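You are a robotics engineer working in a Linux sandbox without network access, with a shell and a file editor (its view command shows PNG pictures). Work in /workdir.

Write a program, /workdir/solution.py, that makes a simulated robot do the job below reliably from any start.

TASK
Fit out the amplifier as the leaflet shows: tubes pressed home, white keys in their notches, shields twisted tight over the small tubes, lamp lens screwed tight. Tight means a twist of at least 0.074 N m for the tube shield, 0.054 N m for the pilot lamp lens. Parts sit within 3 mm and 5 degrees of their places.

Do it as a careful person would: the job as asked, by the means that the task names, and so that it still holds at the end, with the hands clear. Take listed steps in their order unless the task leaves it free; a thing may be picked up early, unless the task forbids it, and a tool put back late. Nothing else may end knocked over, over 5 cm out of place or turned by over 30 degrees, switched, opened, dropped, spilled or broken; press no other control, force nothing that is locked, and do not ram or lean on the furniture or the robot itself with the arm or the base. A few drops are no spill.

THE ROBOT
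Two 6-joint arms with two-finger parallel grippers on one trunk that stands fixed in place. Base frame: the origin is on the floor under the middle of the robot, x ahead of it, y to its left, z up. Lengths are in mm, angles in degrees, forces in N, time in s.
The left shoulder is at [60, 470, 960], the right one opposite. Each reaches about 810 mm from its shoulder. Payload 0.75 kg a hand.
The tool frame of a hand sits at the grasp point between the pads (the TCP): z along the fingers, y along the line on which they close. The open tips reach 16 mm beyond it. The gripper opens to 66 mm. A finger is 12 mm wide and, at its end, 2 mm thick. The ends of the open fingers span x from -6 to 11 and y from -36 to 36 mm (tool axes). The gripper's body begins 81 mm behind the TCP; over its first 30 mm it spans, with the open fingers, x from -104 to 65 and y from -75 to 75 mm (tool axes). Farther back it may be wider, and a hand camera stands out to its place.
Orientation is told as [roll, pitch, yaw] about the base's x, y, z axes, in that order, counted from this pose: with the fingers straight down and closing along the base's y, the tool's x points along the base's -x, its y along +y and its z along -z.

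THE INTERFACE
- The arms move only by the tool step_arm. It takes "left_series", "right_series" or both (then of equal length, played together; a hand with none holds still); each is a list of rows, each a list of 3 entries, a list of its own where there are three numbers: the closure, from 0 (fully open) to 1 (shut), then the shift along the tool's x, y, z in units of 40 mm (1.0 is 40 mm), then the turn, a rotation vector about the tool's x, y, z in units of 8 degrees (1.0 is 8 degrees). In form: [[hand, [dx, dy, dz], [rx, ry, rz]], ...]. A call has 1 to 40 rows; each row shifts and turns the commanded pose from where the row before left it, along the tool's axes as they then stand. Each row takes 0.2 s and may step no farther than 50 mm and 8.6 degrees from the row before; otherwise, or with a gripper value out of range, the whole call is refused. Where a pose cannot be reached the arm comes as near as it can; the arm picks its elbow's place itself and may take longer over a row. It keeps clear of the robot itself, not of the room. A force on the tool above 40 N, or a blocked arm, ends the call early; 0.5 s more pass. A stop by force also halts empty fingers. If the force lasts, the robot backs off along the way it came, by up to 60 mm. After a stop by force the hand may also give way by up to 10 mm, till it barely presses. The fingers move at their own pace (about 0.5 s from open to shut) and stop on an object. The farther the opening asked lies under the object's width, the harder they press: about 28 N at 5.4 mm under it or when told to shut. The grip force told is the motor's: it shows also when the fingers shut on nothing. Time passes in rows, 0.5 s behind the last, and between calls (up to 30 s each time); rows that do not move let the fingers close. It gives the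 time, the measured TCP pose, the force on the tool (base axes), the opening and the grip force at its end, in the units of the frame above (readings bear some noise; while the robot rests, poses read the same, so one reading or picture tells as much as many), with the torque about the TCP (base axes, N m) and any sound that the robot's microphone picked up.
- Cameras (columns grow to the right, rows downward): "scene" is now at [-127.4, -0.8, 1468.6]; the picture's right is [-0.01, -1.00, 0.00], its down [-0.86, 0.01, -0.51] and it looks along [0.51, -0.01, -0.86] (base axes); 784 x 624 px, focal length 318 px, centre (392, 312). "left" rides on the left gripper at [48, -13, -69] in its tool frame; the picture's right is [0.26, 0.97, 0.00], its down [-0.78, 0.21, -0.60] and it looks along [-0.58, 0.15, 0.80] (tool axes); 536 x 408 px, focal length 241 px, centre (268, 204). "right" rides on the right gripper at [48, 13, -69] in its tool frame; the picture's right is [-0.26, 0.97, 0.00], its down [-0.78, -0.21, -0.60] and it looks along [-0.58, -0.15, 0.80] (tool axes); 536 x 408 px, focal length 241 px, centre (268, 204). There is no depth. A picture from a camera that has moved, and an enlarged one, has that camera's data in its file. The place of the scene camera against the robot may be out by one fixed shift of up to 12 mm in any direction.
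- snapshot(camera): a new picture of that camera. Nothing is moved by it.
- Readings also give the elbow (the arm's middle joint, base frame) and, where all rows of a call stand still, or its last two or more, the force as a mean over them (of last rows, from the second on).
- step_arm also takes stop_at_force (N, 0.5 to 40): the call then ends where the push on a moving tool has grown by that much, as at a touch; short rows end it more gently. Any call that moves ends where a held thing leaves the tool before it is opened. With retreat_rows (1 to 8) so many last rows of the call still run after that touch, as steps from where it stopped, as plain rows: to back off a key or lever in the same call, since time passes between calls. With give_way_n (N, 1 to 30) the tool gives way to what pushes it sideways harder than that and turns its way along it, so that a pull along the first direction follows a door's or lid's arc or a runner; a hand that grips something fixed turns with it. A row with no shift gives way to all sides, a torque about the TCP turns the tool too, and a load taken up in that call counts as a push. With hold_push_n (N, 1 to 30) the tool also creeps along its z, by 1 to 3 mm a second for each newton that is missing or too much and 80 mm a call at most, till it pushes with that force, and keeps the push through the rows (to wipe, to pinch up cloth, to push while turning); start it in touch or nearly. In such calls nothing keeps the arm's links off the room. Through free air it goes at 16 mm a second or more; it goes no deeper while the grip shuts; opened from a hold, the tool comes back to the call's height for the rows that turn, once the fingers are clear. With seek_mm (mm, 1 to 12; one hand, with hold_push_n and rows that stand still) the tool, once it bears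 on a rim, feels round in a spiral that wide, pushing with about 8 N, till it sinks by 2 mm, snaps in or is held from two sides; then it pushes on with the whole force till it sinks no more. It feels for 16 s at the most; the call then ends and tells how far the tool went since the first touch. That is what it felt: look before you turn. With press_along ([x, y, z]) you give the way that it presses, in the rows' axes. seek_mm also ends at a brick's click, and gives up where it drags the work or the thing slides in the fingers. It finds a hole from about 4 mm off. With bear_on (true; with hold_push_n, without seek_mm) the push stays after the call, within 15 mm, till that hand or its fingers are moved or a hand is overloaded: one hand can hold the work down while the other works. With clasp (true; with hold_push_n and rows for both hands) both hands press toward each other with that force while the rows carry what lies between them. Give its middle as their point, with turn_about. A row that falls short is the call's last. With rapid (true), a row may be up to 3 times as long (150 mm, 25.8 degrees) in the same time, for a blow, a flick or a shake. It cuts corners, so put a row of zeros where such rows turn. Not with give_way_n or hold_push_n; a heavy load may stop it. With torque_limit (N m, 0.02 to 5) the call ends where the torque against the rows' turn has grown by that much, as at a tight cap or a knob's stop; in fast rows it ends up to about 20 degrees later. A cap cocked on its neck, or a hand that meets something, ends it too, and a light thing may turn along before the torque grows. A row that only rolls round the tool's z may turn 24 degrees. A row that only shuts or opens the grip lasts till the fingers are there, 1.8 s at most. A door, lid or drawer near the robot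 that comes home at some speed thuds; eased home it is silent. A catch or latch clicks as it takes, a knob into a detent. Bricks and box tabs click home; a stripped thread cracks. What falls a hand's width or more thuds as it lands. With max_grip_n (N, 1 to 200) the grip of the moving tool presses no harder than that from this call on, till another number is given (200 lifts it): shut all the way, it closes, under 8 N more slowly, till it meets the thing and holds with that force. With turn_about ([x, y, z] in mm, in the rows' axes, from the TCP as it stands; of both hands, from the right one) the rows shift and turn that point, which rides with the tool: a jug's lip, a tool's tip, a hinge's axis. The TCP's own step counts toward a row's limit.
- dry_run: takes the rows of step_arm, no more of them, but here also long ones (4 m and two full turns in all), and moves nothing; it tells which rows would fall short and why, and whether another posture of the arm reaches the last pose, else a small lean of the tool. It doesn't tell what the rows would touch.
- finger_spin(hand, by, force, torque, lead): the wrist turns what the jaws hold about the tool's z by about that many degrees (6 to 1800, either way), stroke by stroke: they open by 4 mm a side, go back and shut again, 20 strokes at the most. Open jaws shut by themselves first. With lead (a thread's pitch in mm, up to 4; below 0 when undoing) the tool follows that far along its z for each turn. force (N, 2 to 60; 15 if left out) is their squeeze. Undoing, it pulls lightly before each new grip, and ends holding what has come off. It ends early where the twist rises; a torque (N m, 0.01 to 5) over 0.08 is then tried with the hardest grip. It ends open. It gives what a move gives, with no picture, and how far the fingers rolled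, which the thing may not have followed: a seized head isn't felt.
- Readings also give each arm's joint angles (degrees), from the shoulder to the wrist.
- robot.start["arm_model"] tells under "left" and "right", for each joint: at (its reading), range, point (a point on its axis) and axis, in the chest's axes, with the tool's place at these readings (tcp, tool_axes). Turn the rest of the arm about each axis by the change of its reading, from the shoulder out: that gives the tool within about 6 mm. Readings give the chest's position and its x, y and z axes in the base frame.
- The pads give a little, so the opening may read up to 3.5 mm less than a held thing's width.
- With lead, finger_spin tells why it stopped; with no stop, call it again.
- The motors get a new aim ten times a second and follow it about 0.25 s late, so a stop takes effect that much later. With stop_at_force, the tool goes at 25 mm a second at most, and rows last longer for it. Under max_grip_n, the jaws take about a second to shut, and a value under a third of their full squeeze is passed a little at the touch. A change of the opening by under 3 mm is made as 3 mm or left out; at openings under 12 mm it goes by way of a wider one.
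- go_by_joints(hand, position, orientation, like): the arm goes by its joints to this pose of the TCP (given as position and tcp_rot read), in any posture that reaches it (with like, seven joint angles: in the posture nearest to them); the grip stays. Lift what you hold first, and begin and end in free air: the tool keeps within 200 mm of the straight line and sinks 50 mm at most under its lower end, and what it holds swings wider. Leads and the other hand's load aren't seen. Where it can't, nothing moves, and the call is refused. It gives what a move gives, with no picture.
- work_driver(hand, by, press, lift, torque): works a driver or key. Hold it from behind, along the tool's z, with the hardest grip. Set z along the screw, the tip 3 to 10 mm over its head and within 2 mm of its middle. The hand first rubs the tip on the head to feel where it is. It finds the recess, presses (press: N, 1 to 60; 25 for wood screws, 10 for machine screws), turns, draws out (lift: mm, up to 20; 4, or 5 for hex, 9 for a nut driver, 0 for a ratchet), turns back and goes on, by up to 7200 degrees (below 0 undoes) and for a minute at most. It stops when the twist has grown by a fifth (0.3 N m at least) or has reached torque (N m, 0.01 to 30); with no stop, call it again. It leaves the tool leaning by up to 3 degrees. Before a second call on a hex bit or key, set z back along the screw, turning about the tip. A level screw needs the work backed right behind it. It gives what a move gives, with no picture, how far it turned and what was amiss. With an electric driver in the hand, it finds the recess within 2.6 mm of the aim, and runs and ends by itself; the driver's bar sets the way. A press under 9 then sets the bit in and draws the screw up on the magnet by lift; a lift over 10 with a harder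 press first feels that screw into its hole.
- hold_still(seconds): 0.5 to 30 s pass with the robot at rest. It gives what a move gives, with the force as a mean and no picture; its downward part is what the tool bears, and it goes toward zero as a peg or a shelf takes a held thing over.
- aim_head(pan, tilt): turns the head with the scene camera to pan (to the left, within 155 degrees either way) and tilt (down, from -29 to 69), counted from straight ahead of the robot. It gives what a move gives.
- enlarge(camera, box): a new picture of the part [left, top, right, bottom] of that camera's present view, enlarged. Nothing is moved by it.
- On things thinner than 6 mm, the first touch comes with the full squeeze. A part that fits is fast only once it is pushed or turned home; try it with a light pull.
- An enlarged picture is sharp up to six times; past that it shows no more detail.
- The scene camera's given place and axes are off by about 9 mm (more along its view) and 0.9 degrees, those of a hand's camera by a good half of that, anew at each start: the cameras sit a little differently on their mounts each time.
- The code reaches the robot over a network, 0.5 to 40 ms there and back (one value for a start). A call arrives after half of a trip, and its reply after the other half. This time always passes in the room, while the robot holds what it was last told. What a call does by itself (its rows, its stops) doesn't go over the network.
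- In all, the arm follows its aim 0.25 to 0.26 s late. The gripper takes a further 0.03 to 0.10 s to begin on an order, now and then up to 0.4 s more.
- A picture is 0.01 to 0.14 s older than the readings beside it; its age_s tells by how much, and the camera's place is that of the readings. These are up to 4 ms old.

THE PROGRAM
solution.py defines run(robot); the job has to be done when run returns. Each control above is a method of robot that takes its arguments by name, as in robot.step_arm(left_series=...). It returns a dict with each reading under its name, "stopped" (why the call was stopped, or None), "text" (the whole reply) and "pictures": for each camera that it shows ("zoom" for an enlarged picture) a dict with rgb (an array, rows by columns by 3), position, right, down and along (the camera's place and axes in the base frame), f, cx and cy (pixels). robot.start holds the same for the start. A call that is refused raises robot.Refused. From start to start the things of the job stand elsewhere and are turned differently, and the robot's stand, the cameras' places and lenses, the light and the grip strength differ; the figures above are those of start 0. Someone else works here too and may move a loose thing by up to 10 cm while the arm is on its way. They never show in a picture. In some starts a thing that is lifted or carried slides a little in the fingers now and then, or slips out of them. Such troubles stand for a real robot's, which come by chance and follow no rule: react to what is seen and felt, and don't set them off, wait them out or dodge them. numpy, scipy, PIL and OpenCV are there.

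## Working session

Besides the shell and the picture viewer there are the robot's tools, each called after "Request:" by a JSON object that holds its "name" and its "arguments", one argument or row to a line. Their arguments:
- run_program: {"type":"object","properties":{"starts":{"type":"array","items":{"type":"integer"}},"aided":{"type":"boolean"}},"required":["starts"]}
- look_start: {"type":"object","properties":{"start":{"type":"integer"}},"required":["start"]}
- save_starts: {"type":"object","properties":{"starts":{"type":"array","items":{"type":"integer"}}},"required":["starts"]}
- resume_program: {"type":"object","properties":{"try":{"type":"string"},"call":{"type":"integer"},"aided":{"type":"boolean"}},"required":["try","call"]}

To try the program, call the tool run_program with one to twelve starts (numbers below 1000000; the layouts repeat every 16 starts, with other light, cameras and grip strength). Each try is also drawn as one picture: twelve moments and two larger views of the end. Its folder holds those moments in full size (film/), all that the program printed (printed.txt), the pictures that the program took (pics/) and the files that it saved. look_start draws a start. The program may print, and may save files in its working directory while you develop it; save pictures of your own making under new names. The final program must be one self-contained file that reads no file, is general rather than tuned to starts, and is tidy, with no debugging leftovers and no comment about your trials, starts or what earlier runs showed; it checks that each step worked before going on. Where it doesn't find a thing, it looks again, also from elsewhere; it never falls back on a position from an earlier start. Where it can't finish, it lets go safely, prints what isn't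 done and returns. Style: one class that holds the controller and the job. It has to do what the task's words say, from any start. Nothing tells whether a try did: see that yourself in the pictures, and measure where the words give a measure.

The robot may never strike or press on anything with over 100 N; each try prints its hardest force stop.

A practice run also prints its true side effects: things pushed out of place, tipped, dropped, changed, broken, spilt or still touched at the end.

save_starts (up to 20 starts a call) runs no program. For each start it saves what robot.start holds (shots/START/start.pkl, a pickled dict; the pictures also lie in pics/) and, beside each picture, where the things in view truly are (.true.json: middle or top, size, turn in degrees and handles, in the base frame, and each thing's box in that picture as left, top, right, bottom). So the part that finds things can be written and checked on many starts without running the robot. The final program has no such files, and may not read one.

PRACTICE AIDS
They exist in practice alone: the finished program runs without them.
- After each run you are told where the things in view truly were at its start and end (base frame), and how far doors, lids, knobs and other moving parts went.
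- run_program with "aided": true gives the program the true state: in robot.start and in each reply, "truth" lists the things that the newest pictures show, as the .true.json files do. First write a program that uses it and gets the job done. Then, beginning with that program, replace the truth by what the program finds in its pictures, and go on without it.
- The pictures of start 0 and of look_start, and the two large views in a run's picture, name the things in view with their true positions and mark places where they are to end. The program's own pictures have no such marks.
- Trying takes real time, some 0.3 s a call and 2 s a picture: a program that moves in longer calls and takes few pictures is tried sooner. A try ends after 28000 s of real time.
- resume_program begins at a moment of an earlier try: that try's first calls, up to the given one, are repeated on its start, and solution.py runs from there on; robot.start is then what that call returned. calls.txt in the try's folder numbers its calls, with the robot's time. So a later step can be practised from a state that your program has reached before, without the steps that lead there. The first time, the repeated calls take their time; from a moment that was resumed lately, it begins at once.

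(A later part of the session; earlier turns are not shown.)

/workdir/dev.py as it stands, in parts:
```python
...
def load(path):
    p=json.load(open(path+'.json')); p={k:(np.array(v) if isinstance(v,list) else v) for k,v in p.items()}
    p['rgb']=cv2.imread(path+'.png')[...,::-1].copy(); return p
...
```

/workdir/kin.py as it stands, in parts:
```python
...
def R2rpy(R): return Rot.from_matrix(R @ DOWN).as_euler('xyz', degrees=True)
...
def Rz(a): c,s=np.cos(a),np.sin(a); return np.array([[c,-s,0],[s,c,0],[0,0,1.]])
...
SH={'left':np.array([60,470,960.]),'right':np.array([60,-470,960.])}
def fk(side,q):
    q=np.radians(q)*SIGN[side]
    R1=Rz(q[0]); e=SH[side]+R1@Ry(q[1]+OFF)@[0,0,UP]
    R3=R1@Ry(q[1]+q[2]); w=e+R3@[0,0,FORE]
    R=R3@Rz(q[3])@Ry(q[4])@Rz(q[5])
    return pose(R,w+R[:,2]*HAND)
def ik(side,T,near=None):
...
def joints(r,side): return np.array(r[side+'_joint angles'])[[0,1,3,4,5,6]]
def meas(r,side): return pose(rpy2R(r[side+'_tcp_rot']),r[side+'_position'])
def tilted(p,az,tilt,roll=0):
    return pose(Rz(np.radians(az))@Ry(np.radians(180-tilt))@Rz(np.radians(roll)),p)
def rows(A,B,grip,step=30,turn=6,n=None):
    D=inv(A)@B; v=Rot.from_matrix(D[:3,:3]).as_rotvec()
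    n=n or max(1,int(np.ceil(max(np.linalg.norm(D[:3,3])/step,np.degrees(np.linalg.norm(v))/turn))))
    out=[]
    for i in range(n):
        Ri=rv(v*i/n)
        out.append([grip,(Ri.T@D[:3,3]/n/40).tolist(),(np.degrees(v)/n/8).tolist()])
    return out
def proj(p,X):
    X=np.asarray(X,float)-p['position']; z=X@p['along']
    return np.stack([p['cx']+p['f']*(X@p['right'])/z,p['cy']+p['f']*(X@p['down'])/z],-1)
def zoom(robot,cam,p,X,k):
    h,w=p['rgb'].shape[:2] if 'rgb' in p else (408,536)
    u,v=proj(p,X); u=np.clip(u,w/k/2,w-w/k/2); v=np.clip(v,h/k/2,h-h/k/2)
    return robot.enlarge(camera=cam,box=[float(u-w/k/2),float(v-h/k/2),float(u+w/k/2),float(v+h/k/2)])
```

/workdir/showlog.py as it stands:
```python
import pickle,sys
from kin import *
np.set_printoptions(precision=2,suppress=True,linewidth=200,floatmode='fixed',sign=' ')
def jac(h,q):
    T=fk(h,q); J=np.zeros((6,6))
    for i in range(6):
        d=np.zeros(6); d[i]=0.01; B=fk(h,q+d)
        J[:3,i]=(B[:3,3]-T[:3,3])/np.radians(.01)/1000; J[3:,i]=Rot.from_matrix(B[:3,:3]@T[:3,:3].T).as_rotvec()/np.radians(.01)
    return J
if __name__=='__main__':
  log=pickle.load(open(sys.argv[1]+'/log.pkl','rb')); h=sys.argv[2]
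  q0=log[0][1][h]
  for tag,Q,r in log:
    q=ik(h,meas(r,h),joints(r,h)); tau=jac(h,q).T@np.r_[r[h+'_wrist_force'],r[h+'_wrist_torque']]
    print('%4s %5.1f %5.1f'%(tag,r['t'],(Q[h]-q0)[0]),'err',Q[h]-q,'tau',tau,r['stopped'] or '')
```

View /workdir/tmp/m.png

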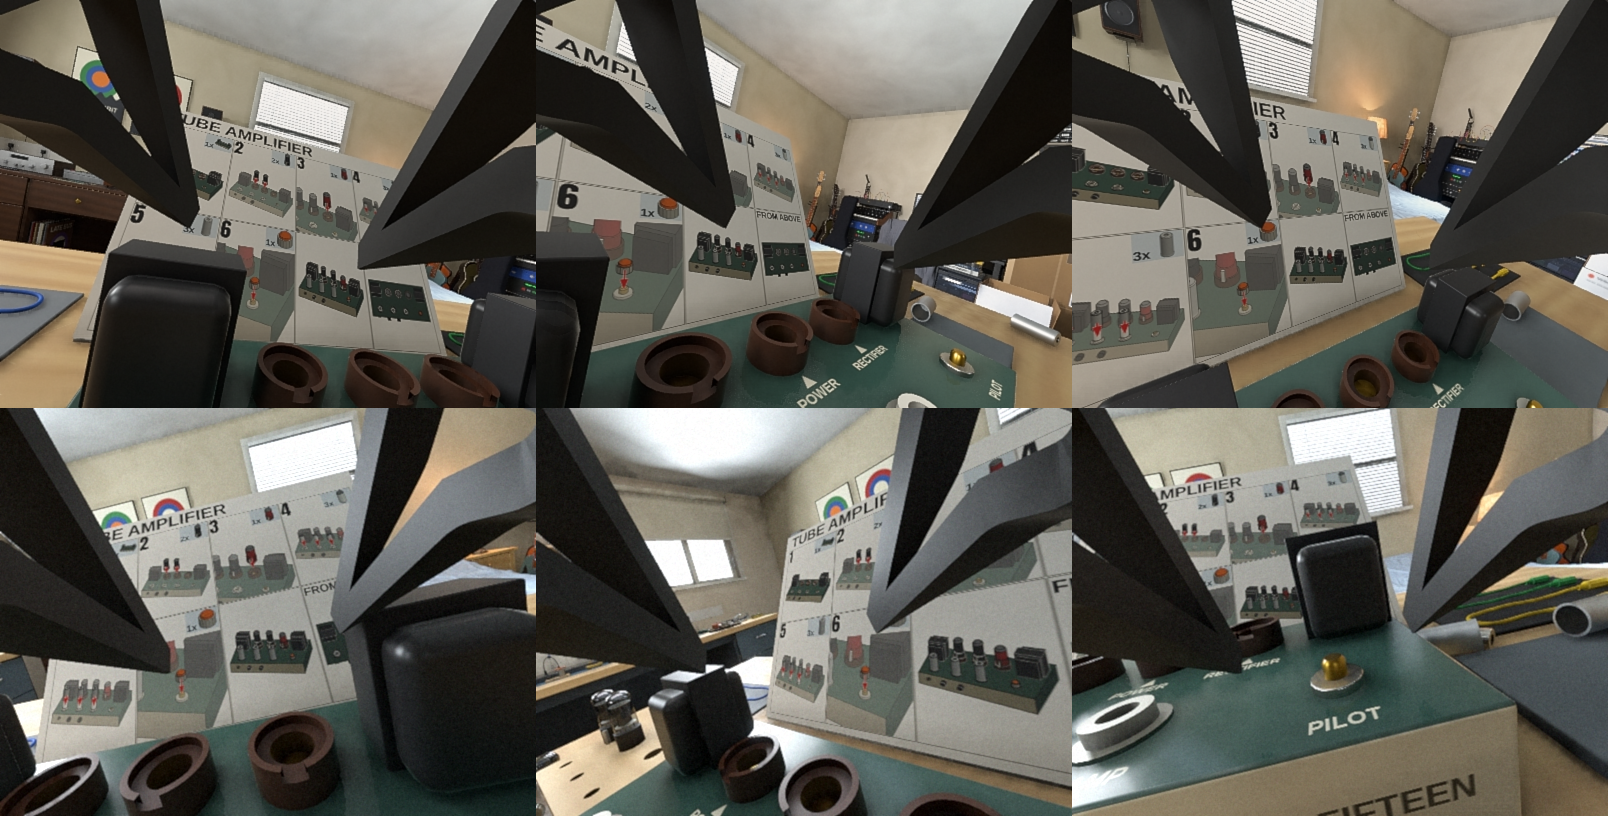

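```bash
cd /workdir; cat > solution.py <<'EOF'
import numpy as np, os, sys, time, pickle
sys.path.insert(0,'/workdir')
from kin import *
def run(robot):
    log=[]; rng=np.random.default_rng(1)
    Q={};C={}
    def rep(tag,r):
        log.append((tag,{h:Q[h].copy() for h in Q},{k:v for k,v in r.items() if k!='pictures'})); return r
    def go(h,T):
        q=ik(h,T); Q[h]=q; C[h]=T
        return robot.go_by_joints(hand=h, position=T[:3,3].tolist(), orientation=R2rpy(T[:3,:3]).tolist(), like=[q[0],q[1],0,*q[2:]])
    def mv(d,n=1,g=0,tag='mv',hs=None):
        ser={}
        for h in hs or Q:
            R=[]
            for i in range(n):
                Q[h]=Q[h]+np.array(d)/n; B=fk(h,Q[h]); R+=rows(C[h],B,g,n=1); C[h]=B
            ser[h+'_series']=R+[[g,[0,0,0],[0,0,0]]]*(2 if tag=='press' else 0)
        return rep(tag,robot.step_arm(**ser))
    v=np.array([1,-1,-1,1,-1,1.])
    for r,z,tl,da in ((350,1050,0,0),(450,1000,10,0),(550,1000,10,0),(620,1000,30,20),(700,1000,50,-20),(730,1000,60,20),(500,1000,70,40),(400,1000,-20,0)):
        for h,s in (('left',1),('right',-1)):
            go(h,tilted([60+r*np.cos(.1),s*(470-r*np.sin(.1)),z],-s*(6+da),tl))
        mv(2*v,2,tag='pre'); mv(-4*v,3,tag='down'); mv(4*v,3,tag='up')
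    # press on the robot-side part of the table
    go('right',tilted([300,-600,1050],0,0))
    go('left',tilted([330,60,900],-50,30)); go('left',tilted([330,60,790],-50,30))
    hs=['left']
    robot.step_arm(left_series=[[1,[0,0,0],[0,0,0]]])
    for k in range(16):
        B=C['left'].copy(); B[2,3]-=8; q=ik('left',B,Q['left'])
        r=mv(q-Q['left'],g=1,tag='press',hs=hs)
        if r['stopped'] or r['left_wrist_force'][2]>27: break
    for j in range(k+1):
        B=C['left'].copy(); B[2,3]+=8; q=ik('left',B,Q['left'])
        r=mv(q-Q['left'],g=1,tag='press',hs=hs)
    pickle.dump(log,open('log.pkl','wb'))
EOF
cat > show2.py <<'EOF'
from showlog import *
for d in sys.argv[1:]:
  log=pickle.load(open(d+'/log.pkl','rb'))
  for h in ('left','right'):
    print(d,h)
    for (t1,Q1,r1),(t2,Q2,r2) in zip(log,log[1:]):
      if t1=='down':
        e1=Q1[h]-ik(h,meas(r1,h),Q1[h]); e2=Q2[h]-ik(h,meas(r2,h),Q2[h])
        print(Q1[h].round(0),'c',(e1+e2)/2,'p',(e2-e1)/2*[1,-1,-1,1,-1,1])
    if d!=sys.argv[1]: break
  h='left'
  for tag,Q,r in log:
    if tag=='press' and d==sys.argv[1]:
      q=ik(h,meas(r,h),joints(r,h)); F=np.r_[r[h+'_mean force'],r[h+'_wrist_torque']]; tau=jac(h,q).T@F
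      print(r[h+'_position'],'err',Q[h]-q,'tau',tau,F[:3],r['stopped'] or '')
EOF
```

```text
(no output)
```

Request:
{"name": "run_program", "arguments": {
  "starts": [3,4,5]
}}

```text
start 3: the program ran to its end; ended at 72 s after 56 calls; force stops 1, the hardest at 43 N; side effects: none; picture: runs/009_start3/film.png
truly, at the start (base frame, mm): amplifier chassis middle [570.0, 35.0, 801.0], turned -90.0 degrees; power tube middle [581.0, 414.0, 793.0], turned -50.0 degrees; power tube middle [582.0, 347.0, 793.0], turned -145.0 degrees; rectifier tube middle [582.0, 216.0, 779.0], turned 60.0 degrees; small glass tube middle [523.0, 415.0, 779.0], turned -90.0 degrees; small glass tube middle [481.0, 332.0, 750.0], turned 171.0 degrees; small glass tube middle [527.0, 227.0, 750.0], turned -89.0 degrees; tube shield middle [632.0, -193.0, 754.0], turned -18.0 degrees; tube shield middle [503.0, -210.0, 762.0], turned 103.0 degrees; tube shield middle [558.0, -245.0, 763.0], turned -115.0 degrees; pilot lamp lens middle [530.0, -348.0, 758.0], turned 141.0 degrees; shield board middle [544.0, -270.0, 744.0], turned -88.0 degrees; tube holder middle [555.0, 345.0, 749.0], turned -90.0 degrees
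truly, at the end (base frame, mm): amplifier chassis middle [570.0, 35.0, 801.0], turned -90.0 degrees; power tube middle [581.0, 414.0, 793.0], turned -50.0 degrees; power tube middle [582.0, 347.0, 793.0], turned -145.0 degrees; rectifier tube middle [582.0, 216.0, 779.0], turned 60.0 degrees; small glass tube middle [523.0, 415.0, 779.0], turned -90.0 degrees; small glass tube middle [481.0, 332.0, 750.0], turned 171.0 degrees; small glass tube middle [527.0, 227.0, 750.0], turned -89.0 degrees; tube shield middle [632.0, -193.0, 754.0], turned -18.0 degrees; tube shield middle [503.0, -210.0, 762.0], turned 103.0 degrees; tube shield middle [558.0, -245.0, 763.0], turned -115.0 degrees; pilot lamp lens middle [530.0, -348.0, 758.0], turned 141.0 degrees; tube holder middle [555.0, 345.0, 749.0], turned -90.0 degrees; shield board middle [544.0, -270.0, 744.0], turned -88.0 degrees

start 4: the program ran to its end; ended at 69 s after 54 calls; force stops 0; side effects: none; picture: runs/009_start4/film.png
truly, at the start (base frame, mm): amplifier chassis middle [578.0, 38.0, 801.0], turned -91.0 degrees; power tube middle [582.0, 413.0, 793.0], turned -50.0 degrees; power tube middle [582.0, 346.0, 793.0], turned -145.0 degrees; rectifier tube middle [581.0, 274.0, 787.0], turned -65.0 degrees; small glass tube middle [482.0, 372.0, 750.0], turned 96.0 degrees; small glass tube middle [484.0, 464.0, 750.0], turned 66.0 degrees; small glass tube middle [480.0, 268.0, 750.0], turned -173.0 degrees; tube shield middle [423.0, -424.0, 754.0], turned 35.0 degrees; tube shield middle [505.0, -286.0, 762.0], turned -72.0 degrees; tube shield middle [593.0, -203.0, 763.0], turned 2.0 degrees; pilot lamp lens middle [517.0, -182.0, 758.0], turned 158.0 degrees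; shield board middle [552.0, -255.0, 744.0], turned -88.0 degrees
truly, at the end (base frame, mm): amplifier chassis middle [578.0, 38.0, 801.0], turned -91.0 degrees; power tube middle [582.0, 413.0, 793.0], turned -50.0 degrees; power tube middle [582.0, 346.0, 793.0], turned -145.0 degrees; rectifier tube middle [581.0, 274.0, 787.0], turned -65.0 degrees; small glass tube middle [482.0, 372.0, 750.0], turned 96.0 degrees; small glass tube middle [484.0, 464.0, 750.0], turned 66.0 degrees; small glass tube middle [480.0, 268.0, 750.0], turned -173.0 degrees; tube shield middle [423.0, -424.0, 754.0], turned 35.0 degrees; tube shield middle [505.0, -286.0, 762.0], turned -72.0 degrees; tube shield middle [593.0, -203.0, 763.0], turned 2.0 degrees; pilot lamp lens middle [517.0, -182.0, 758.0], turned 158.0 degrees; tube holder middle [555.0, 345.0, 749.0], turned -90.0 degrees; shield board middle [552.0, -255.0, 744.0], turned -88.0 degrees

start 5: the program ran to its end; ended at 70 s after 54 calls; force stops 1, the hardest at 46 N; side effects: none; picture: runs/009_start5/film.png
truly, at the start (base frame, mm): amplifier chassis middle [570.0, 85.0, 801.0], turned -90.0 degrees; power tube middle [575.0, 459.0, 793.0], turned -50.0 degrees; power tube middle [575.0, 392.0, 793.0], turned -145.0 degrees; rectifier tube middle [574.0, 320.0, 787.0], turned -65.0 degrees; small glass tube middle [440.0, 505.0, 751.0], turned -33.0 degrees; small glass tube middle [466.0, 436.0, 750.0], turned 135.0 degrees; small glass tube middle [516.0, 321.0, 779.0], turned -90.0 degrees; tube shield middle [502.0, -131.0, 763.0], turned -100.0 degrees; tube shield middle [579.0, -100.0, 754.0], turned 84.0 degrees; tube shield middle [520.0, -280.0, 763.0],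 turned 70.0 degrees; pilot lamp lens middle [618.0, -299.0, 749.0], turned -34.0 degrees; tube holder middle [549.0, 391.0, 749.0], turned -90.0 degrees; red patch lead middle [692.0, 430.0, 748.0]; shield board middle [555.0, -205.0, 744.0], turned -90.0 degrees
truly, at the end (base frame, mm): amplifier chassis middle [570.0, 85.0, 801.0], turned -90.0 degrees; power tube middle [575.0, 459.0, 793.0], turned -50.0 degrees; power tube middle [575.0, 392.0, 793.0], turned -145.0 degrees; rectifier tube middle [574.0, 320.0, 787.0], turned -65.0 degrees; small glass tube middle [440.0, 505.0, 751.0], turned -33.0 degrees; small glass tube middle [466.0, 436.0, 750.0], turned 135.0 degrees; small glass tube middle [516.0, 321.0, 779.0], turned -90.0 degrees; tube shield middle [502.0, -131.0, 763.0], turned -100.0 degrees; tube shield middle [579.0, -100.0, 754.0], turned 84.0 degrees; tube shield middle [520.0, -280.0, 763.0], turned 70.0 degrees; pilot lamp lens middle [618.0, -299.0, 749.0], turned -34.0 degrees; shield board middle [555.0, -205.0, 744.0], turned -90.0 degrees; tube holder middle [549.0, 391.0, 749.0], turned -90.0 degrees
```

```bash
cd /workdir; python3 show2.py runs/009_start{4,3,5} | cut -c1-170
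```

```text
runs/009_start4 left
[ 4.00  0.00 96.00 -2.00 90.00 -2.00] c [ 0.14 -0.93 -0.34 -0.15 -0.13  0.29] p [ 0.22  1.02  0.28  0.21  0.46  0.20]
[ 4.00 14.00 89.00 -2.00 73.00 -2.00] c [ 0.12 -1.24 -0.39 -0.19 -0.05  0.16] p [ 0.21  0.90  0.56  0.29  0.29  0.09]
[ 4.00 36.00 55.00 -2.00 86.00 -2.00] c [-0.03 -1.41 -0.36  0.15 -0.11  0.08] p [ 0.16  1.20  0.35  0.16  0.42  0.12]
[ -0.00  39.00  54.00  11.00  66.00 -29.00] c [ 0.00 -1.66 -0.17  0.17 -0.37  0.03] p [ 0.10  1.03  0.79  0.23  0.07  0.00]
[  9.00  48.00  45.00 -28.00  49.00  33.00] c [-0.11 -1.83  0.10 -0.11 -0.39 -0.12] p [ 0.18  1.26  0.25  0.09  0.14  0.16]
[ -2.00  53.00  41.00  36.00  41.00 -47.00] c [ 0.05 -1.60 -0.98 -0.09  0.13  0.36] p [ 0.21  1.12  0.40  0.06  0.51  0.19]
[ -15.00   16.00  113.00   87.00   56.00 -120.00] c [-0.07 -1.14 -0.56  0.02  0.24  0.32] p [ 0.28  1.03  0.34  0.09  0.34  0.11]
[  4.00  24.00  75.00  -2.00 107.00  -2.00] c [ 0.09 -1.20 -0.43 -0.07 -0.03  0.02] p [ 0.18  1.00  0.52  0.18  0.38  0.18]
runs/009_start4 right
[ 4.00  0.00 96.00 -2.00 90.00 -2.00] c [-0.10 -0.92 -0.48  0.30  0.11 -0.01] p [ 0.17  0.98  0.46  0.19  0.33  0.09]
[ 4.00 14.00 89.00 -2.00 73.00 -2.00] c [ 0.05 -1.33 -0.32 -0.06 -0.03  0.19] p [ 0.28  1.31  0.27  0.11  0.48  0.26]
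[ 4.00 36.00 55.00 -2.00 86.00 -2.00] c [ 0.06 -1.45 -0.57 -0.08 -0.02  0.28] p [ 0.07  1.20  0.52  0.34  0.39  0.12]
[ -0.00  39.00  54.00  11.00  66.00 -29.00] c [ 0.04 -1.49 -0.51  0.08 -0.08  0.11] p [ 0.16  1.44  0.29  0.24  0.44  0.30]
[  9.00  48.00  45.00 -28.00  49.00  33.00] c [-0.00 -1.63 -0.31 -0.31 -0.01 -0.00] p [ 0.08  1.36  0.20  0.30  0.26  0.09]
[ -2.00  53.00  41.00  36.00  41.00 -47.00] c [ 0.07 -2.02 -0.12  0.09 -0.43 -0.00] p [ 0.19  1.00  1.14 -0.33 -0.19  0.70]
[ -15.00   16.00  113.00   87.00   56.00 -120.00] c [ 0.03 -1.10 -0.49  0.28  0.17  0.04] p [ 0.19  1.00  0.50  0.37  0.26  0.15]
[  4.00  24.00  75.00  -2.00 107.00  -2.00] c [ 0.01 -1.42 -0.09  0.01 -0.15 -0.11] p [ 0.26  0.98  0.63  0.10  0.30  0.31]
[329.7, 62.1, 779.7] err [ 0.09 -0.18 -0.01 -0.79 -0.39  0.76] tau [ 0.12 -0.87 -0.69 -0.10 -0.11 -0.08] [ 0.28 -0.84  1.84] 
[329.4, 62.3, 771.0] err [ 0.10 -0.26 -0.01 -1.40 -0.37  1.45] tau [-0.09 -1.11 -0.67 -0.02 -0.07  0.01] [ 0.23 -0.23  2.46] 
[329.2, 63.0, 762.3] err [ 0.11 -0.30 -0.09 -1.50 -0.36  1.46] tau [ 0.03 -0.78 -0.40  0.04 -0.02  0.05] [-0.17 -0.19  1.83] 
[329.2, 62.7, 758.8] err [-0.04  0.37 -0.29 -0.87 -0.69  0.75] tau [ 0.54 -3.39  1.22  0.11  0.76  0.04] [-6.45  7.36 11.68] 
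[329.8, 61.7, 758.7] err [-0.12  1.50 -0.51 -2.42 -1.13  2.29] tau [ 1.21 -8.11  3.14  0.16  1.68 -0.00] [-15.65  18.68  27.89] 
[329.9, 62.0, 758.8] err [ 0.11  0.29 -0.22 -1.63 -0.31  1.71] tau [-0.29 -5.66 -0.05 -0.07  0.44 -0.06] [-4.93  8.70 15.97] 
[329.8, 62.3, 759.1] err [ 0.27 -0.86  0.01 -1.17  0.43  1.24] tau [-0.93 -2.24 -2.03 -0.10 -0.59  0.00] [ 2.94 -0.89  3.27] 
[328.6, 65.0, 759.2] err [ 0.29 -1.82  0.11 -1.32  0.24  1.35] tau [-0.22  0.05 -1.26 -0.09 -0.57 -0.03] [ 2.68 -3.04 -2.07] 
[327.0, 66.3, 762.1] err [ 0.16 -2.42  0.16 -0.98  0.03  0.95] tau [-0.07  1.05 -0.63 -0.03 -0.41 -0.01] [ 2.33 -3.06 -3.95] 
[327.2, 66.2, 771.1] err [ 0.17 -2.24  0.04 -0.78  0.05  0.76] tau [ 0.04  0.75 -0.81 -0.06 -0.54 -0.04] [ 2.16 -3.15 -3.42] 
runs/009_start3 left
[ 4.00  0.00 96.00 -2.00 90.00 -2.00] c [-0.03 -0.85 -0.54  0.08  0.14 -0.09] p [ 0.32  0.97  0.40  0.20  0.44  0.30]
[ 4.00 14.00 89.00 -2.00 73.00 -2.00] c [ 0.01 -1.01 -0.75  0.12  0.08  0.10] p [ 0.15  1.13  0.44  0.19  0.19  0.10]
[ 4.00 36.00 55.00 -2.00 86.00 -2.00] c [ 0.11 -1.35 -0.69 -0.10  0.14  0.30] p [ 0.23  1.27  0.61  0.11  0.09  0.36]
[ -0.00  39.00  54.00  11.00  66.00 -29.00] c [ 0.04 -1.46 -0.58  0.26 -0.07 -0.08] p [ 0.10  1.31  0.56  0.14  0.11  0.28]
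[  9.00  48.00  45.00 -28.00  49.00  33.00] c [ 0.15 -1.92 -0.29 -0.33 -0.12  0.31] p [ 0.26  1.57  0.15 -0.01  0.28  0.28]
[ -2.00  53.00  41.00  36.00  41.00 -47.00] c [ 0.03 -1.94 -0.31  0.01 -0.21  0.23] p [ 0.20  1.61  0.14  0.14  0.45  0.06]
[ -15.00   16.00  113.00   87.00   56.00 -120.00] c [-0.07 -0.88 -0.67  0.19  0.04  0.14] p [ 0.12  1.14  0.48  0.03  0.23  0.24]
[  4.00  24.00  75.00  -2.00 107.00  -2.00] c [-0.00 -1.43 -0.16 -0.02  0.03 -0.23] p [ 0.16  1.03  0.66  0.31  0.20  0.09]
runs/009_start5 left
[ 4.00  0.00 96.00 -2.00 90.00 -2.00] c [ 0.09 -0.79 -0.57  0.04  0.16  0.03] p [ 0.22  0.92  0.53  0.24  0.21  0.30]
[ 4.00 14.00 89.00 -2.00 73.00 -2.00] c [ 0.05 -1.18 -0.62  0.00  0.28  0.13] p [ 0.21  1.03  0.49  0.07  0.39  0.26]
[ 4.00 36.00 55.00 -2.00 86.00 -2.00] c [ 0.03 -1.58 -0.32 -0.23 -0.09  0.23] p [ 0.21  1.16  0.65  0.19  0.14  0.23]
[ -0.00  39.00  54.00  11.00  66.00 -29.00] c [ 0.12 -1.61 -0.37 -0.07 -0.05  0.04] p [ 0.14  1.24  0.51 -0.02  0.08  0.38]
[  9.00  48.00  45.00 -28.00  49.00  33.00] c [ 0.03 -1.72 -0.28 -0.22 -0.18  0.10] p [ 0.19  1.41  0.26  0.03  0.45  0.35]
[ -2.00  53.00  41.00  36.00  41.00 -47.00] c [-0.04 -1.96 -0.42  0.37 -0.11 -0.07] p [ 0.05  0.89  1.15 -0.05 -0.22  0.38]
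[ -15.00   16.00  113.00   87.00   56.00 -120.00] c [-0.07 -1.21 -0.46  0.15 -0.00  0.25] p [ 0.15  0.96  0.37  0.45  0.32 -0.14]
[  4.00  24.00  75.00  -2.00 107.00  -2.00] c [-0.09 -1.11 -0.72  0.08  0.23  0.04] p [ 0.12  1.10  0.52  0.23  0.15  0.19]
```

```bash
cd /workdir; cat > solution.py <<'EOF'
import numpy as np, os, sys, time, pickle
sys.path.insert(0,'/workdir')
from kin import *
def run(robot):
    log=[]; last={}
    def go(h,T):
        return robot.go_by_joints(hand=h, position=T[:3,3].tolist(), orientation=R2rpy(T[:3,:3]).tolist())
    def keep(tag,r):
        p=list(r['pictures'].values())[0]
        log.append((tag,p,{k:v for k,v in last.items() if k!='pictures'},r.get('truth'))); return p
    for h,s in (('left',1),('right',-1)):
        last=go(h,tilted([300,s*720,1020],0,0))
    last=robot.aim_head(pan=0,tilt=49); last=robot.hold_still(seconds=0.5)
    sc=keep('scene',robot.snapshot(camera='scene'))
    uv=proj(sc,[[x,y,z] for x in (290,700) for y in (-640,640) for z in (740,800)])
    lo=np.floor(uv.min(0)); hi=uv.max(0); w,h=157,125
    for v in np.arange(lo[1],hi[1],h):
        for u in np.arange(lo[0],hi[0],w):
            keep('tile',robot.enlarge(camera='scene',box=[int(u),int(v),int(u+w),int(v+h)]))
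    ch=np.array([t['centre'] for t in log[0][3] if 'chassis' in t['name']][0])
    keep('chassis',zoom(robot,'scene',sc,ch,4))
    for h,s in (('left',1),('right',-1)):
        sh=SH[h]; d=(ch-sh)*[1,1,0]; az=np.degrees(np.arctan2(d[1],d[0])); d/=np.linalg.norm(d)
        for back,z,da,tl in ((150,900,0,25),(150,880,-s*25,35)):
            e=Rz(np.radians(da))@d; P=ch-e*back; P[2]=z
            try: go(h,tilted(P,az+da,tl))
            except robot.Refused: print('refused'); continue
            last=robot.hold_still(seconds=0.5)
            pic=keep(h,robot.snapshot(camera=h)); keep(h+'z',zoom(robot,h,pic,ch-[10,0,10],2))
        go(h,tilted([300,s*720,1020],0,0))
    pickle.dump(log,open('log.pkl','wb'))
EOF
```

```text
(no output)
```

Request:
{"name": "run_program", "arguments": {
  "starts": [16,17,18,19,20,21,22,23],
  "aided": true
}}

```text
start 16: the program ran to its end; ended at 25 s after 28 calls; force stops 0; side effects: none; picture: runs/010_start16/film.png
truly, at the start (base frame, mm): amplifier chassis middle [520.0, -65.0, 801.0], turned -90.0 degrees; power tube middle [529.0, 351.0, 793.0], turned -44.0 degrees; power tube middle [537.0, 284.0, 793.0], turned -139.0 degrees; rectifier tube middle [430.0, 400.0, 755.0], turned 128.0 degrees; small glass tube middle [427.0, 336.0, 750.0], turned 78.0 degrees; small glass tube middle [366.0, 184.0, 751.0], turned -176.0 degrees; small glass tube middle [435.0, 248.0, 750.0], turned 168.0 degrees; tube shield middle [584.0, -271.0, 757.0], turned -18.0 degrees; tube shield middle [421.0, -572.0, 754.0], turned 67.0 degrees; tube shield middle [558.0, -393.0, 763.0], turned -175.0 degrees; pilot lamp lens middle [587.0, -309.0, 749.0], turned 128.0 degrees; tube holder middle [510.0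, 279.0, 749.0], turned -84.0 degrees; shield board middle [505.0, -355.0, 744.0], turned -90.0 degrees; red patch lead middle [642.0, 280.0, 748.0]
truly, at the end (base frame, mm): amplifier chassis middle [520.0, -65.0, 801.0], turned -90.0 degrees; power tube middle [529.0, 351.0, 793.0], turned -44.0 degrees; power tube middle [537.0, 284.0, 793.0], turned -139.0 degrees; rectifier tube middle [430.0, 400.0, 755.0], turned 128.0 degrees; small glass tube middle [427.0, 336.0, 750.0], turned 78.0 degrees; small glass tube middle [366.0, 184.0, 751.0], turned -176.0 degrees; small glass tube middle [435.0, 248.0, 750.0], turned 168.0 degrees; tube shield middle [584.0, -271.0, 757.0], turned -18.0 degrees; tube shield middle [421.0, -572.0, 754.0], turned 67.0 degrees; tube shield middle [558.0, -393.0, 763.0], turned -175.0 degrees; pilot lamp lens middle [587.0, -309.0, 749.0], turned 128.0 degrees

start 17: the program ran to its end; ended at 24 s after 28 calls; force stops 0; side effects: none; picture: runs/010_start17/film.png
truly, at the start (base frame, mm): amplifier chassis middle [520.0, -65.0, 801.0], turned -90.0 degrees; power tube middle [532.0, 314.0, 793.0], turned -50.0 degrees; power tube middle [411.0, 273.0, 754.0], turned 166.0 degrees; rectifier tube middle [448.0, 124.0, 755.0], turned 80.0 degrees; small glass tube middle [581.0, 233.0, 750.0], turned -92.0 degrees; small glass tube middle [473.0, 245.0, 779.0], turned -90.0 degrees; small glass tube middle [473.0, 369.0, 750.0], turned -163.0 degrees; tube shield middle [463.0, -256.0, 759.0], turned 134.0 degrees; tube shield middle [495.0, -456.0, 759.0], turned -112.0 degrees; tube shield middle [322.0, -450.0, 754.0], turned -176.0 degrees; pilot lamp lens middle [477.0, -320.0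, 758.0], turned 70.0 degrees; tube holder middle [505.0, 245.0, 749.0], turned -90.0 degrees; red patch lead middle [642.0, 280.0, 748.0]; red plug middle [621.0, 386.0, 751.0], turned 0.0 degrees; grey cable mat middle [680.0, 305.0, 742.0], turned -90.0 degrees; red plug middle [661.0, 386.0, 751.0], turned 0.0 degrees
truly, at the end (base frame, mm): amplifier chassis middle [520.0, -65.0, 801.0], turned -90.0 degrees; power tube middle [532.0, 314.0, 793.0], turned -50.0 degrees; power tube middle [411.0, 273.0, 754.0], turned 166.0 degrees; rectifier tube middle [448.0, 124.0, 755.0], turned 80.0 degrees; small glass tube middle [581.0, 233.0, 750.0], turned -92.0 degrees; small glass tube middle [473.0, 245.0, 779.0], turned -90.0 degrees; small glass tube middle [473.0, 369.0, 750.0], turned -163.0 degrees; tube shield middle [463.0, -256.0, 759.0], turned 134.0 degrees; tube shield middle [495.0, -456.0, 759.0], turned -112.0 degrees; tube shield middle [322.0, -450.0, 754.0], turned -176.0 degrees; pilot lamp lens middle [477.0, -320.0, 758.0], turned 70.0 degrees

start 18: the program ran to its end; ended at 24 s after 28 calls; force stops 0; side effects: none; picture: runs/010_start18/film.png
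truly, at the start (base frame, mm): amplifier chassis middle [520.0, -15.0, 801.0], turned -90.0 degrees; power tube middle [532.0, 363.0, 793.0], turned -50.0 degrees; power tube middle [532.0, 296.0, 793.0], turned -145.0 degrees; rectifier tube middle [531.0, 224.0, 787.0], turned -65.0 degrees; small glass tube middle [447.0, 423.0, 750.0], turned 104.0 degrees; small glass tube middle [473.0, 295.0, 779.0], turned -90.0 degrees; small glass tube middle [464.0, 177.0, 750.0], turned -96.0 degrees; tube shield middle [547.0, -315.0, 762.0], turned -108.0 degrees; tube shield middle [474.0, -269.0, 763.0], turned -141.0 degrees; tube shield middle [355.0, -186.0, 754.0], turned 141.0 degrees; pilot lamp lens middle [488.0, -208.0, 749.0], turned -52.0 degrees; tube holder middle [505.0, 295.0, 749.0], turned -90.0 degrees; shield board middle [505.0, -305.0, 744.0], turned -90.0 degrees; red patch lead middle [642.0, 330.0, 748.0]; red plug middle [621.0, 436.0, 751.0], turned 0.0 degrees; grey cable mat middle [680.0, 355.0, 742.0], turned -90.0 degrees
truly, at the end (base frame, mm): amplifier chassis middle [520.0, -15.0, 801.0], turned -90.0 degrees; power tube middle [532.0, 363.0, 793.0], turned -50.0 degrees; power tube middle [532.0, 296.0, 793.0], turned -145.0 degrees; rectifier tube middle [531.0, 224.0, 787.0], turned -65.0 degrees; small glass tube middle [447.0, 423.0, 750.0], turned 104.0 degrees; small glass tube middle [473.0, 295.0, 779.0], turned -90.0 degrees; small glass tube middle [464.0, 177.0, 750.0], turned -96.0 degrees; tube shield middle [547.0, -315.0, 762.0], turned -108.0 degrees; tube shield middle [474.0, -269.0, 763.0], turned -141.0 degrees; tube shield middle [355.0, -186.0, 754.0], turned 141.0 degrees; pilot lamp lens middle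 [488.0, -208.0, 749.0], turned -52.0 degrees

start 19: the program ran to its end; ended at 24 s after 28 calls; force stops 0; side effects: none; picture: runs/010_start19/film.png
truly, at the start (base frame, mm): amplifier chassis middle [570.0, 35.0, 801.0], turned -90.0 degrees; power tube middle [582.0, 414.0, 793.0], turned -50.0 degrees; power tube middle [582.0, 346.0, 793.0], turned -145.0 degrees; rectifier tube middle [582.0, 216.0, 779.0], turned 60.0 degrees; small glass tube middle [523.0, 415.0, 779.0], turned -90.0 degrees; small glass tube middle [481.0, 332.0, 750.0], turned 171.0 degrees; small glass tube middle [527.0, 227.0, 750.0], turned -89.0 degrees; tube shield middle [632.0, -193.0, 754.0], turned -18.0 degrees; tube shield middle [503.0, -210.0, 762.0], turned 103.0 degrees; tube shield middle [558.0, -245.0, 763.0], turned -115.0 degrees; pilot lamp lens middle [530.0, -348.0, 758.0], turned 141.0 degrees; shield board middle [544.0, -270.0, 744.0], turned -88.0 degrees
truly, at the end (base frame, mm): amplifier chassis middle [570.0, 35.0, 801.0], turned -90.0 degrees; power tube middle [582.0, 414.0, 793.0], turned -50.0 degrees; power tube middle [582.0, 346.0, 793.0], turned -145.0 degrees; rectifier tube middle [582.0, 216.0, 779.0], turned 60.0 degrees; small glass tube middle [523.0, 415.0, 779.0], turned -90.0 degrees; small glass tube middle [481.0, 332.0, 750.0], turned 171.0 degrees; small glass tube middle [527.0, 227.0, 750.0], turned -89.0 degrees; tube shield middle [632.0, -193.0, 754.0], turned -18.0 degrees; tube shield middle [503.0, -210.0, 762.0], turned 103.0 degrees; tube shield middle [558.0, -245.0, 763.0], turned -115.0 degrees; pilot lamp lens middle [530.0, -348.0, 758.0], turned 141.0 degrees

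start 20: the program ran to its end; ended at 24 s after 28 calls; force stops 0; side effects: none; picture: runs/010_start20/film.png
truly, at the start (base frame, mm): amplifier chassis middle [578.0, 38.0, 801.0], turned -91.0 degrees; power tube middle [581.0, 414.0, 793.0], turned -50.0 degrees; power tube middle [582.0, 347.0, 793.0], turned -145.0 degrees; rectifier tube middle [581.0, 274.0, 787.0], turned -65.0 degrees; small glass tube middle [482.0, 372.0, 750.0], turned 96.0 degrees; small glass tube middle [484.0, 464.0, 750.0], turned 66.0 degrees; small glass tube middle [480.0, 268.0, 750.0], turned -173.0 degrees; tube shield middle [423.0, -424.0, 754.0], turned 35.0 degrees; tube shield middle [505.0, -285.0, 762.0], turned -72.0 degrees; tube shield middle [593.0, -203.0, 763.0], turned 2.0 degrees; pilot lamp lens middle [517.0, -182.0, 758.0], turned 158.0 degrees; shield board middle [552.0, -255.0, 744.0], turned -88.0 degrees
truly, at the end (base frame, mm): amplifier chassis middle [578.0, 38.0, 801.0], turned -91.0 degrees; power tube middle [581.0, 414.0, 793.0], turned -50.0 degrees; power tube middle [582.0, 347.0, 793.0], turned -145.0 degrees; rectifier tube middle [581.0, 274.0, 787.0], turned -65.0 degrees; small glass tube middle [482.0, 372.0, 750.0], turned 96.0 degrees; small glass tube middle [484.0, 464.0, 750.0], turned 66.0 degrees; small glass tube middle [480.0, 268.0, 750.0], turned -173.0 degrees; tube shield middle [423.0, -424.0, 754.0], turned 35.0 degrees; tube shield middle [505.0, -285.0, 762.0], turned -72.0 degrees; tube shield middle [593.0, -203.0, 763.0], turned 2.0 degrees; pilot lamp lens middle [517.0, -182.0, 758.0], turned 158.0 degrees

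start 21: the program ran to its end; ended at 24 s after 28 calls; force stops 0; side effects: none; picture: runs/010_start21/film.png
truly, at the start (base frame, mm): amplifier chassis middle [570.0, 85.0, 801.0], turned -90.0 degrees; power tube middle [575.0, 459.0, 793.0], turned -50.0 degrees; power tube middle [575.0, 392.0, 793.0], turned -145.0 degrees; rectifier tube middle [574.0, 320.0, 787.0], turned -65.0 degrees; small glass tube middle [440.0, 505.0, 751.0], turned -33.0 degrees; small glass tube middle [466.0, 436.0, 750.0], turned 135.0 degrees; small glass tube middle [516.0, 321.0, 779.0], turned -90.0 degrees; tube shield middle [502.0, -131.0, 763.0], turned -100.0 degrees; tube shield middle [579.0, -100.0, 754.0], turned 84.0 degrees; tube shield middle [520.0, -280.0, 763.0], turned 70.0 degrees; pilot lamp lens middle [618.0, -299.0, 749.0], turned -34.0 degrees; tube holder middle [549.0, 391.0, 749.0], turned -90.0 degrees; red patch lead middle [692.0, 430.0, 748.0]; shield board middle [555.0, -205.0, 744.0], turned -90.0 degrees; red plug middle [671.0, 536.0, 751.0], turned 0.0 degrees; grey cable mat middle [730.0, 455.0, 742.0], turned -90.0 degrees
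truly, at the end (base frame, mm): amplifier chassis middle [570.0, 85.0, 801.0], turned -90.0 degrees; power tube middle [575.0, 459.0, 793.0], turned -50.0 degrees; power tube middle [575.0, 392.0, 793.0], turned -145.0 degrees; rectifier tube middle [574.0, 320.0, 787.0], turned -65.0 degrees; small glass tube middle [440.0, 505.0, 751.0], turned -33.0 degrees; small glass tube middle [466.0, 436.0, 750.0], turned 135.0 degrees; small glass tube middle [516.0, 321.0, 779.0], turned -90.0 degrees; tube shield middle [502.0, -131.0, 763.0], turned -100.0 degrees; tube shield middle [579.0, -100.0, 754.0], turned 84.0 degrees; tube shield middle [520.0, -280.0, 763.0], turned 70.0 degrees; pilot lamp lens middle [618.0, -299.0, 749.0], turned -34.0 degrees

start 22: the program ran to its end; ended at 22 s after 32 calls; force stops 0; side effects: none; picture: runs/010_start22/film.png
truly, at the start (base frame, mm): amplifier chassis middle [570.0, -65.0, 801.0], turned -90.0 degrees; power tube middle [582.0, 313.0, 793.0], turned -50.0 degrees; power tube middle [582.0, 246.0, 793.0], turned -145.0 degrees; rectifier tube middle [561.0, 116.0, 755.0], turned -96.0 degrees; small glass tube middle [475.0, 224.0, 750.0], turned 158.0 degrees; small glass tube middle [633.0, 145.0, 750.0], turned -111.0 degrees; small glass tube middle [478.0, 172.0, 750.0], turned -100.0 degrees; tube shield middle [537.0, -418.0, 763.0], turned 65.0 degrees; tube shield middle [509.0, -258.0, 760.0], turned 40.0 degrees; tube shield middle [626.0, -391.0, 761.0], turned -101.0 degrees; pilot lamp lens middle [538.0, -384.0, 758.0], turned -173.0 degrees; shield board middle [555.0, -355.0, 744.0], turned -90.0 degrees
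truly, at the end (base frame, mm): amplifier chassis middle [570.0, -65.0, 801.0], turned -90.0 degrees; power tube middle [582.0, 313.0, 793.0], turned -50.0 degrees; power tube middle [582.0, 246.0, 793.0], turned -145.0 degrees; rectifier tube middle [561.0, 116.0, 755.0], turned -96.0 degrees; small glass tube middle [475.0, 224.0, 750.0], turned 158.0 degrees; small glass tube middle [633.0, 145.0, 750.0], turned -111.0 degrees; small glass tube middle [478.0, 172.0, 750.0], turned -100.0 degrees; tube shield middle [537.0, -418.0, 763.0], turned 65.0 degrees; tube shield middle [509.0, -258.0, 760.0], turned 40.0 degrees; tube shield middle [626.0, -391.0, 761.0], turned -101.0 degrees; pilot lamp lens middle [538.0, -384.0, 758.0], turned -173.0 degrees

start 23: the program ran to its end; ended at 22 s after 28 calls; force stops 0; side effects: none; picture: runs/010_start23/film.png
truly, at the start (base frame, mm): amplifier chassis middle [570.0, -65.0, 801.0], turned -90.0 degrees; power tube middle [582.0, 313.0, 793.0], turned -50.0 degrees; power tube middle [582.0, 246.0, 793.0], turned -145.0 degrees; rectifier tube middle [637.0, 171.0, 755.0], turned -17.0 degrees; small glass tube middle [523.0, 315.0, 779.0], turned -90.0 degrees; small glass tube middle [482.0, 335.0, 750.0], turned -9.0 degrees; small glass tube middle [473.0, 200.0, 750.0], turned 146.0 degrees; tube shield middle [480.0, -265.0, 753.0], turned 164.0 degrees; tube shield middle [512.0, -346.0, 763.0], turned 59.0 degrees; tube shield middle [622.0, -310.0, 761.0], turned -70.0 degrees; pilot lamp lens middle [536.0, -396.0, 758.0], turned -149.0 degrees
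truly, at the end (base frame, mm): amplifier chassis middle [570.0, -65.0, 801.0], turned -90.0 degrees; power tube middle [582.0, 313.0, 793.0], turned -50.0 degrees; power tube middle [582.0, 246.0, 793.0], turned -145.0 degrees; rectifier tube middle [637.0, 171.0, 755.0], turned -17.0 degrees; small glass tube middle [523.0, 315.0, 779.0], turned -90.0 degrees; small glass tube middle [482.0, 335.0, 750.0], turned -9.0 degrees; small glass tube middle [473.0, 200.0, 750.0], turned 146.0 degrees; tube shield middle [480.0, -265.0, 753.0], turned 164.0 degrees; tube shield middle [512.0, -346.0, 763.0], turned 59.0 degrees; tube shield middle [622.0, -310.0, 761.0], turned -70.0 degrees; pilot lamp lens middle [536.0, -396.0, 758.0], turned -149.0 degrees
```

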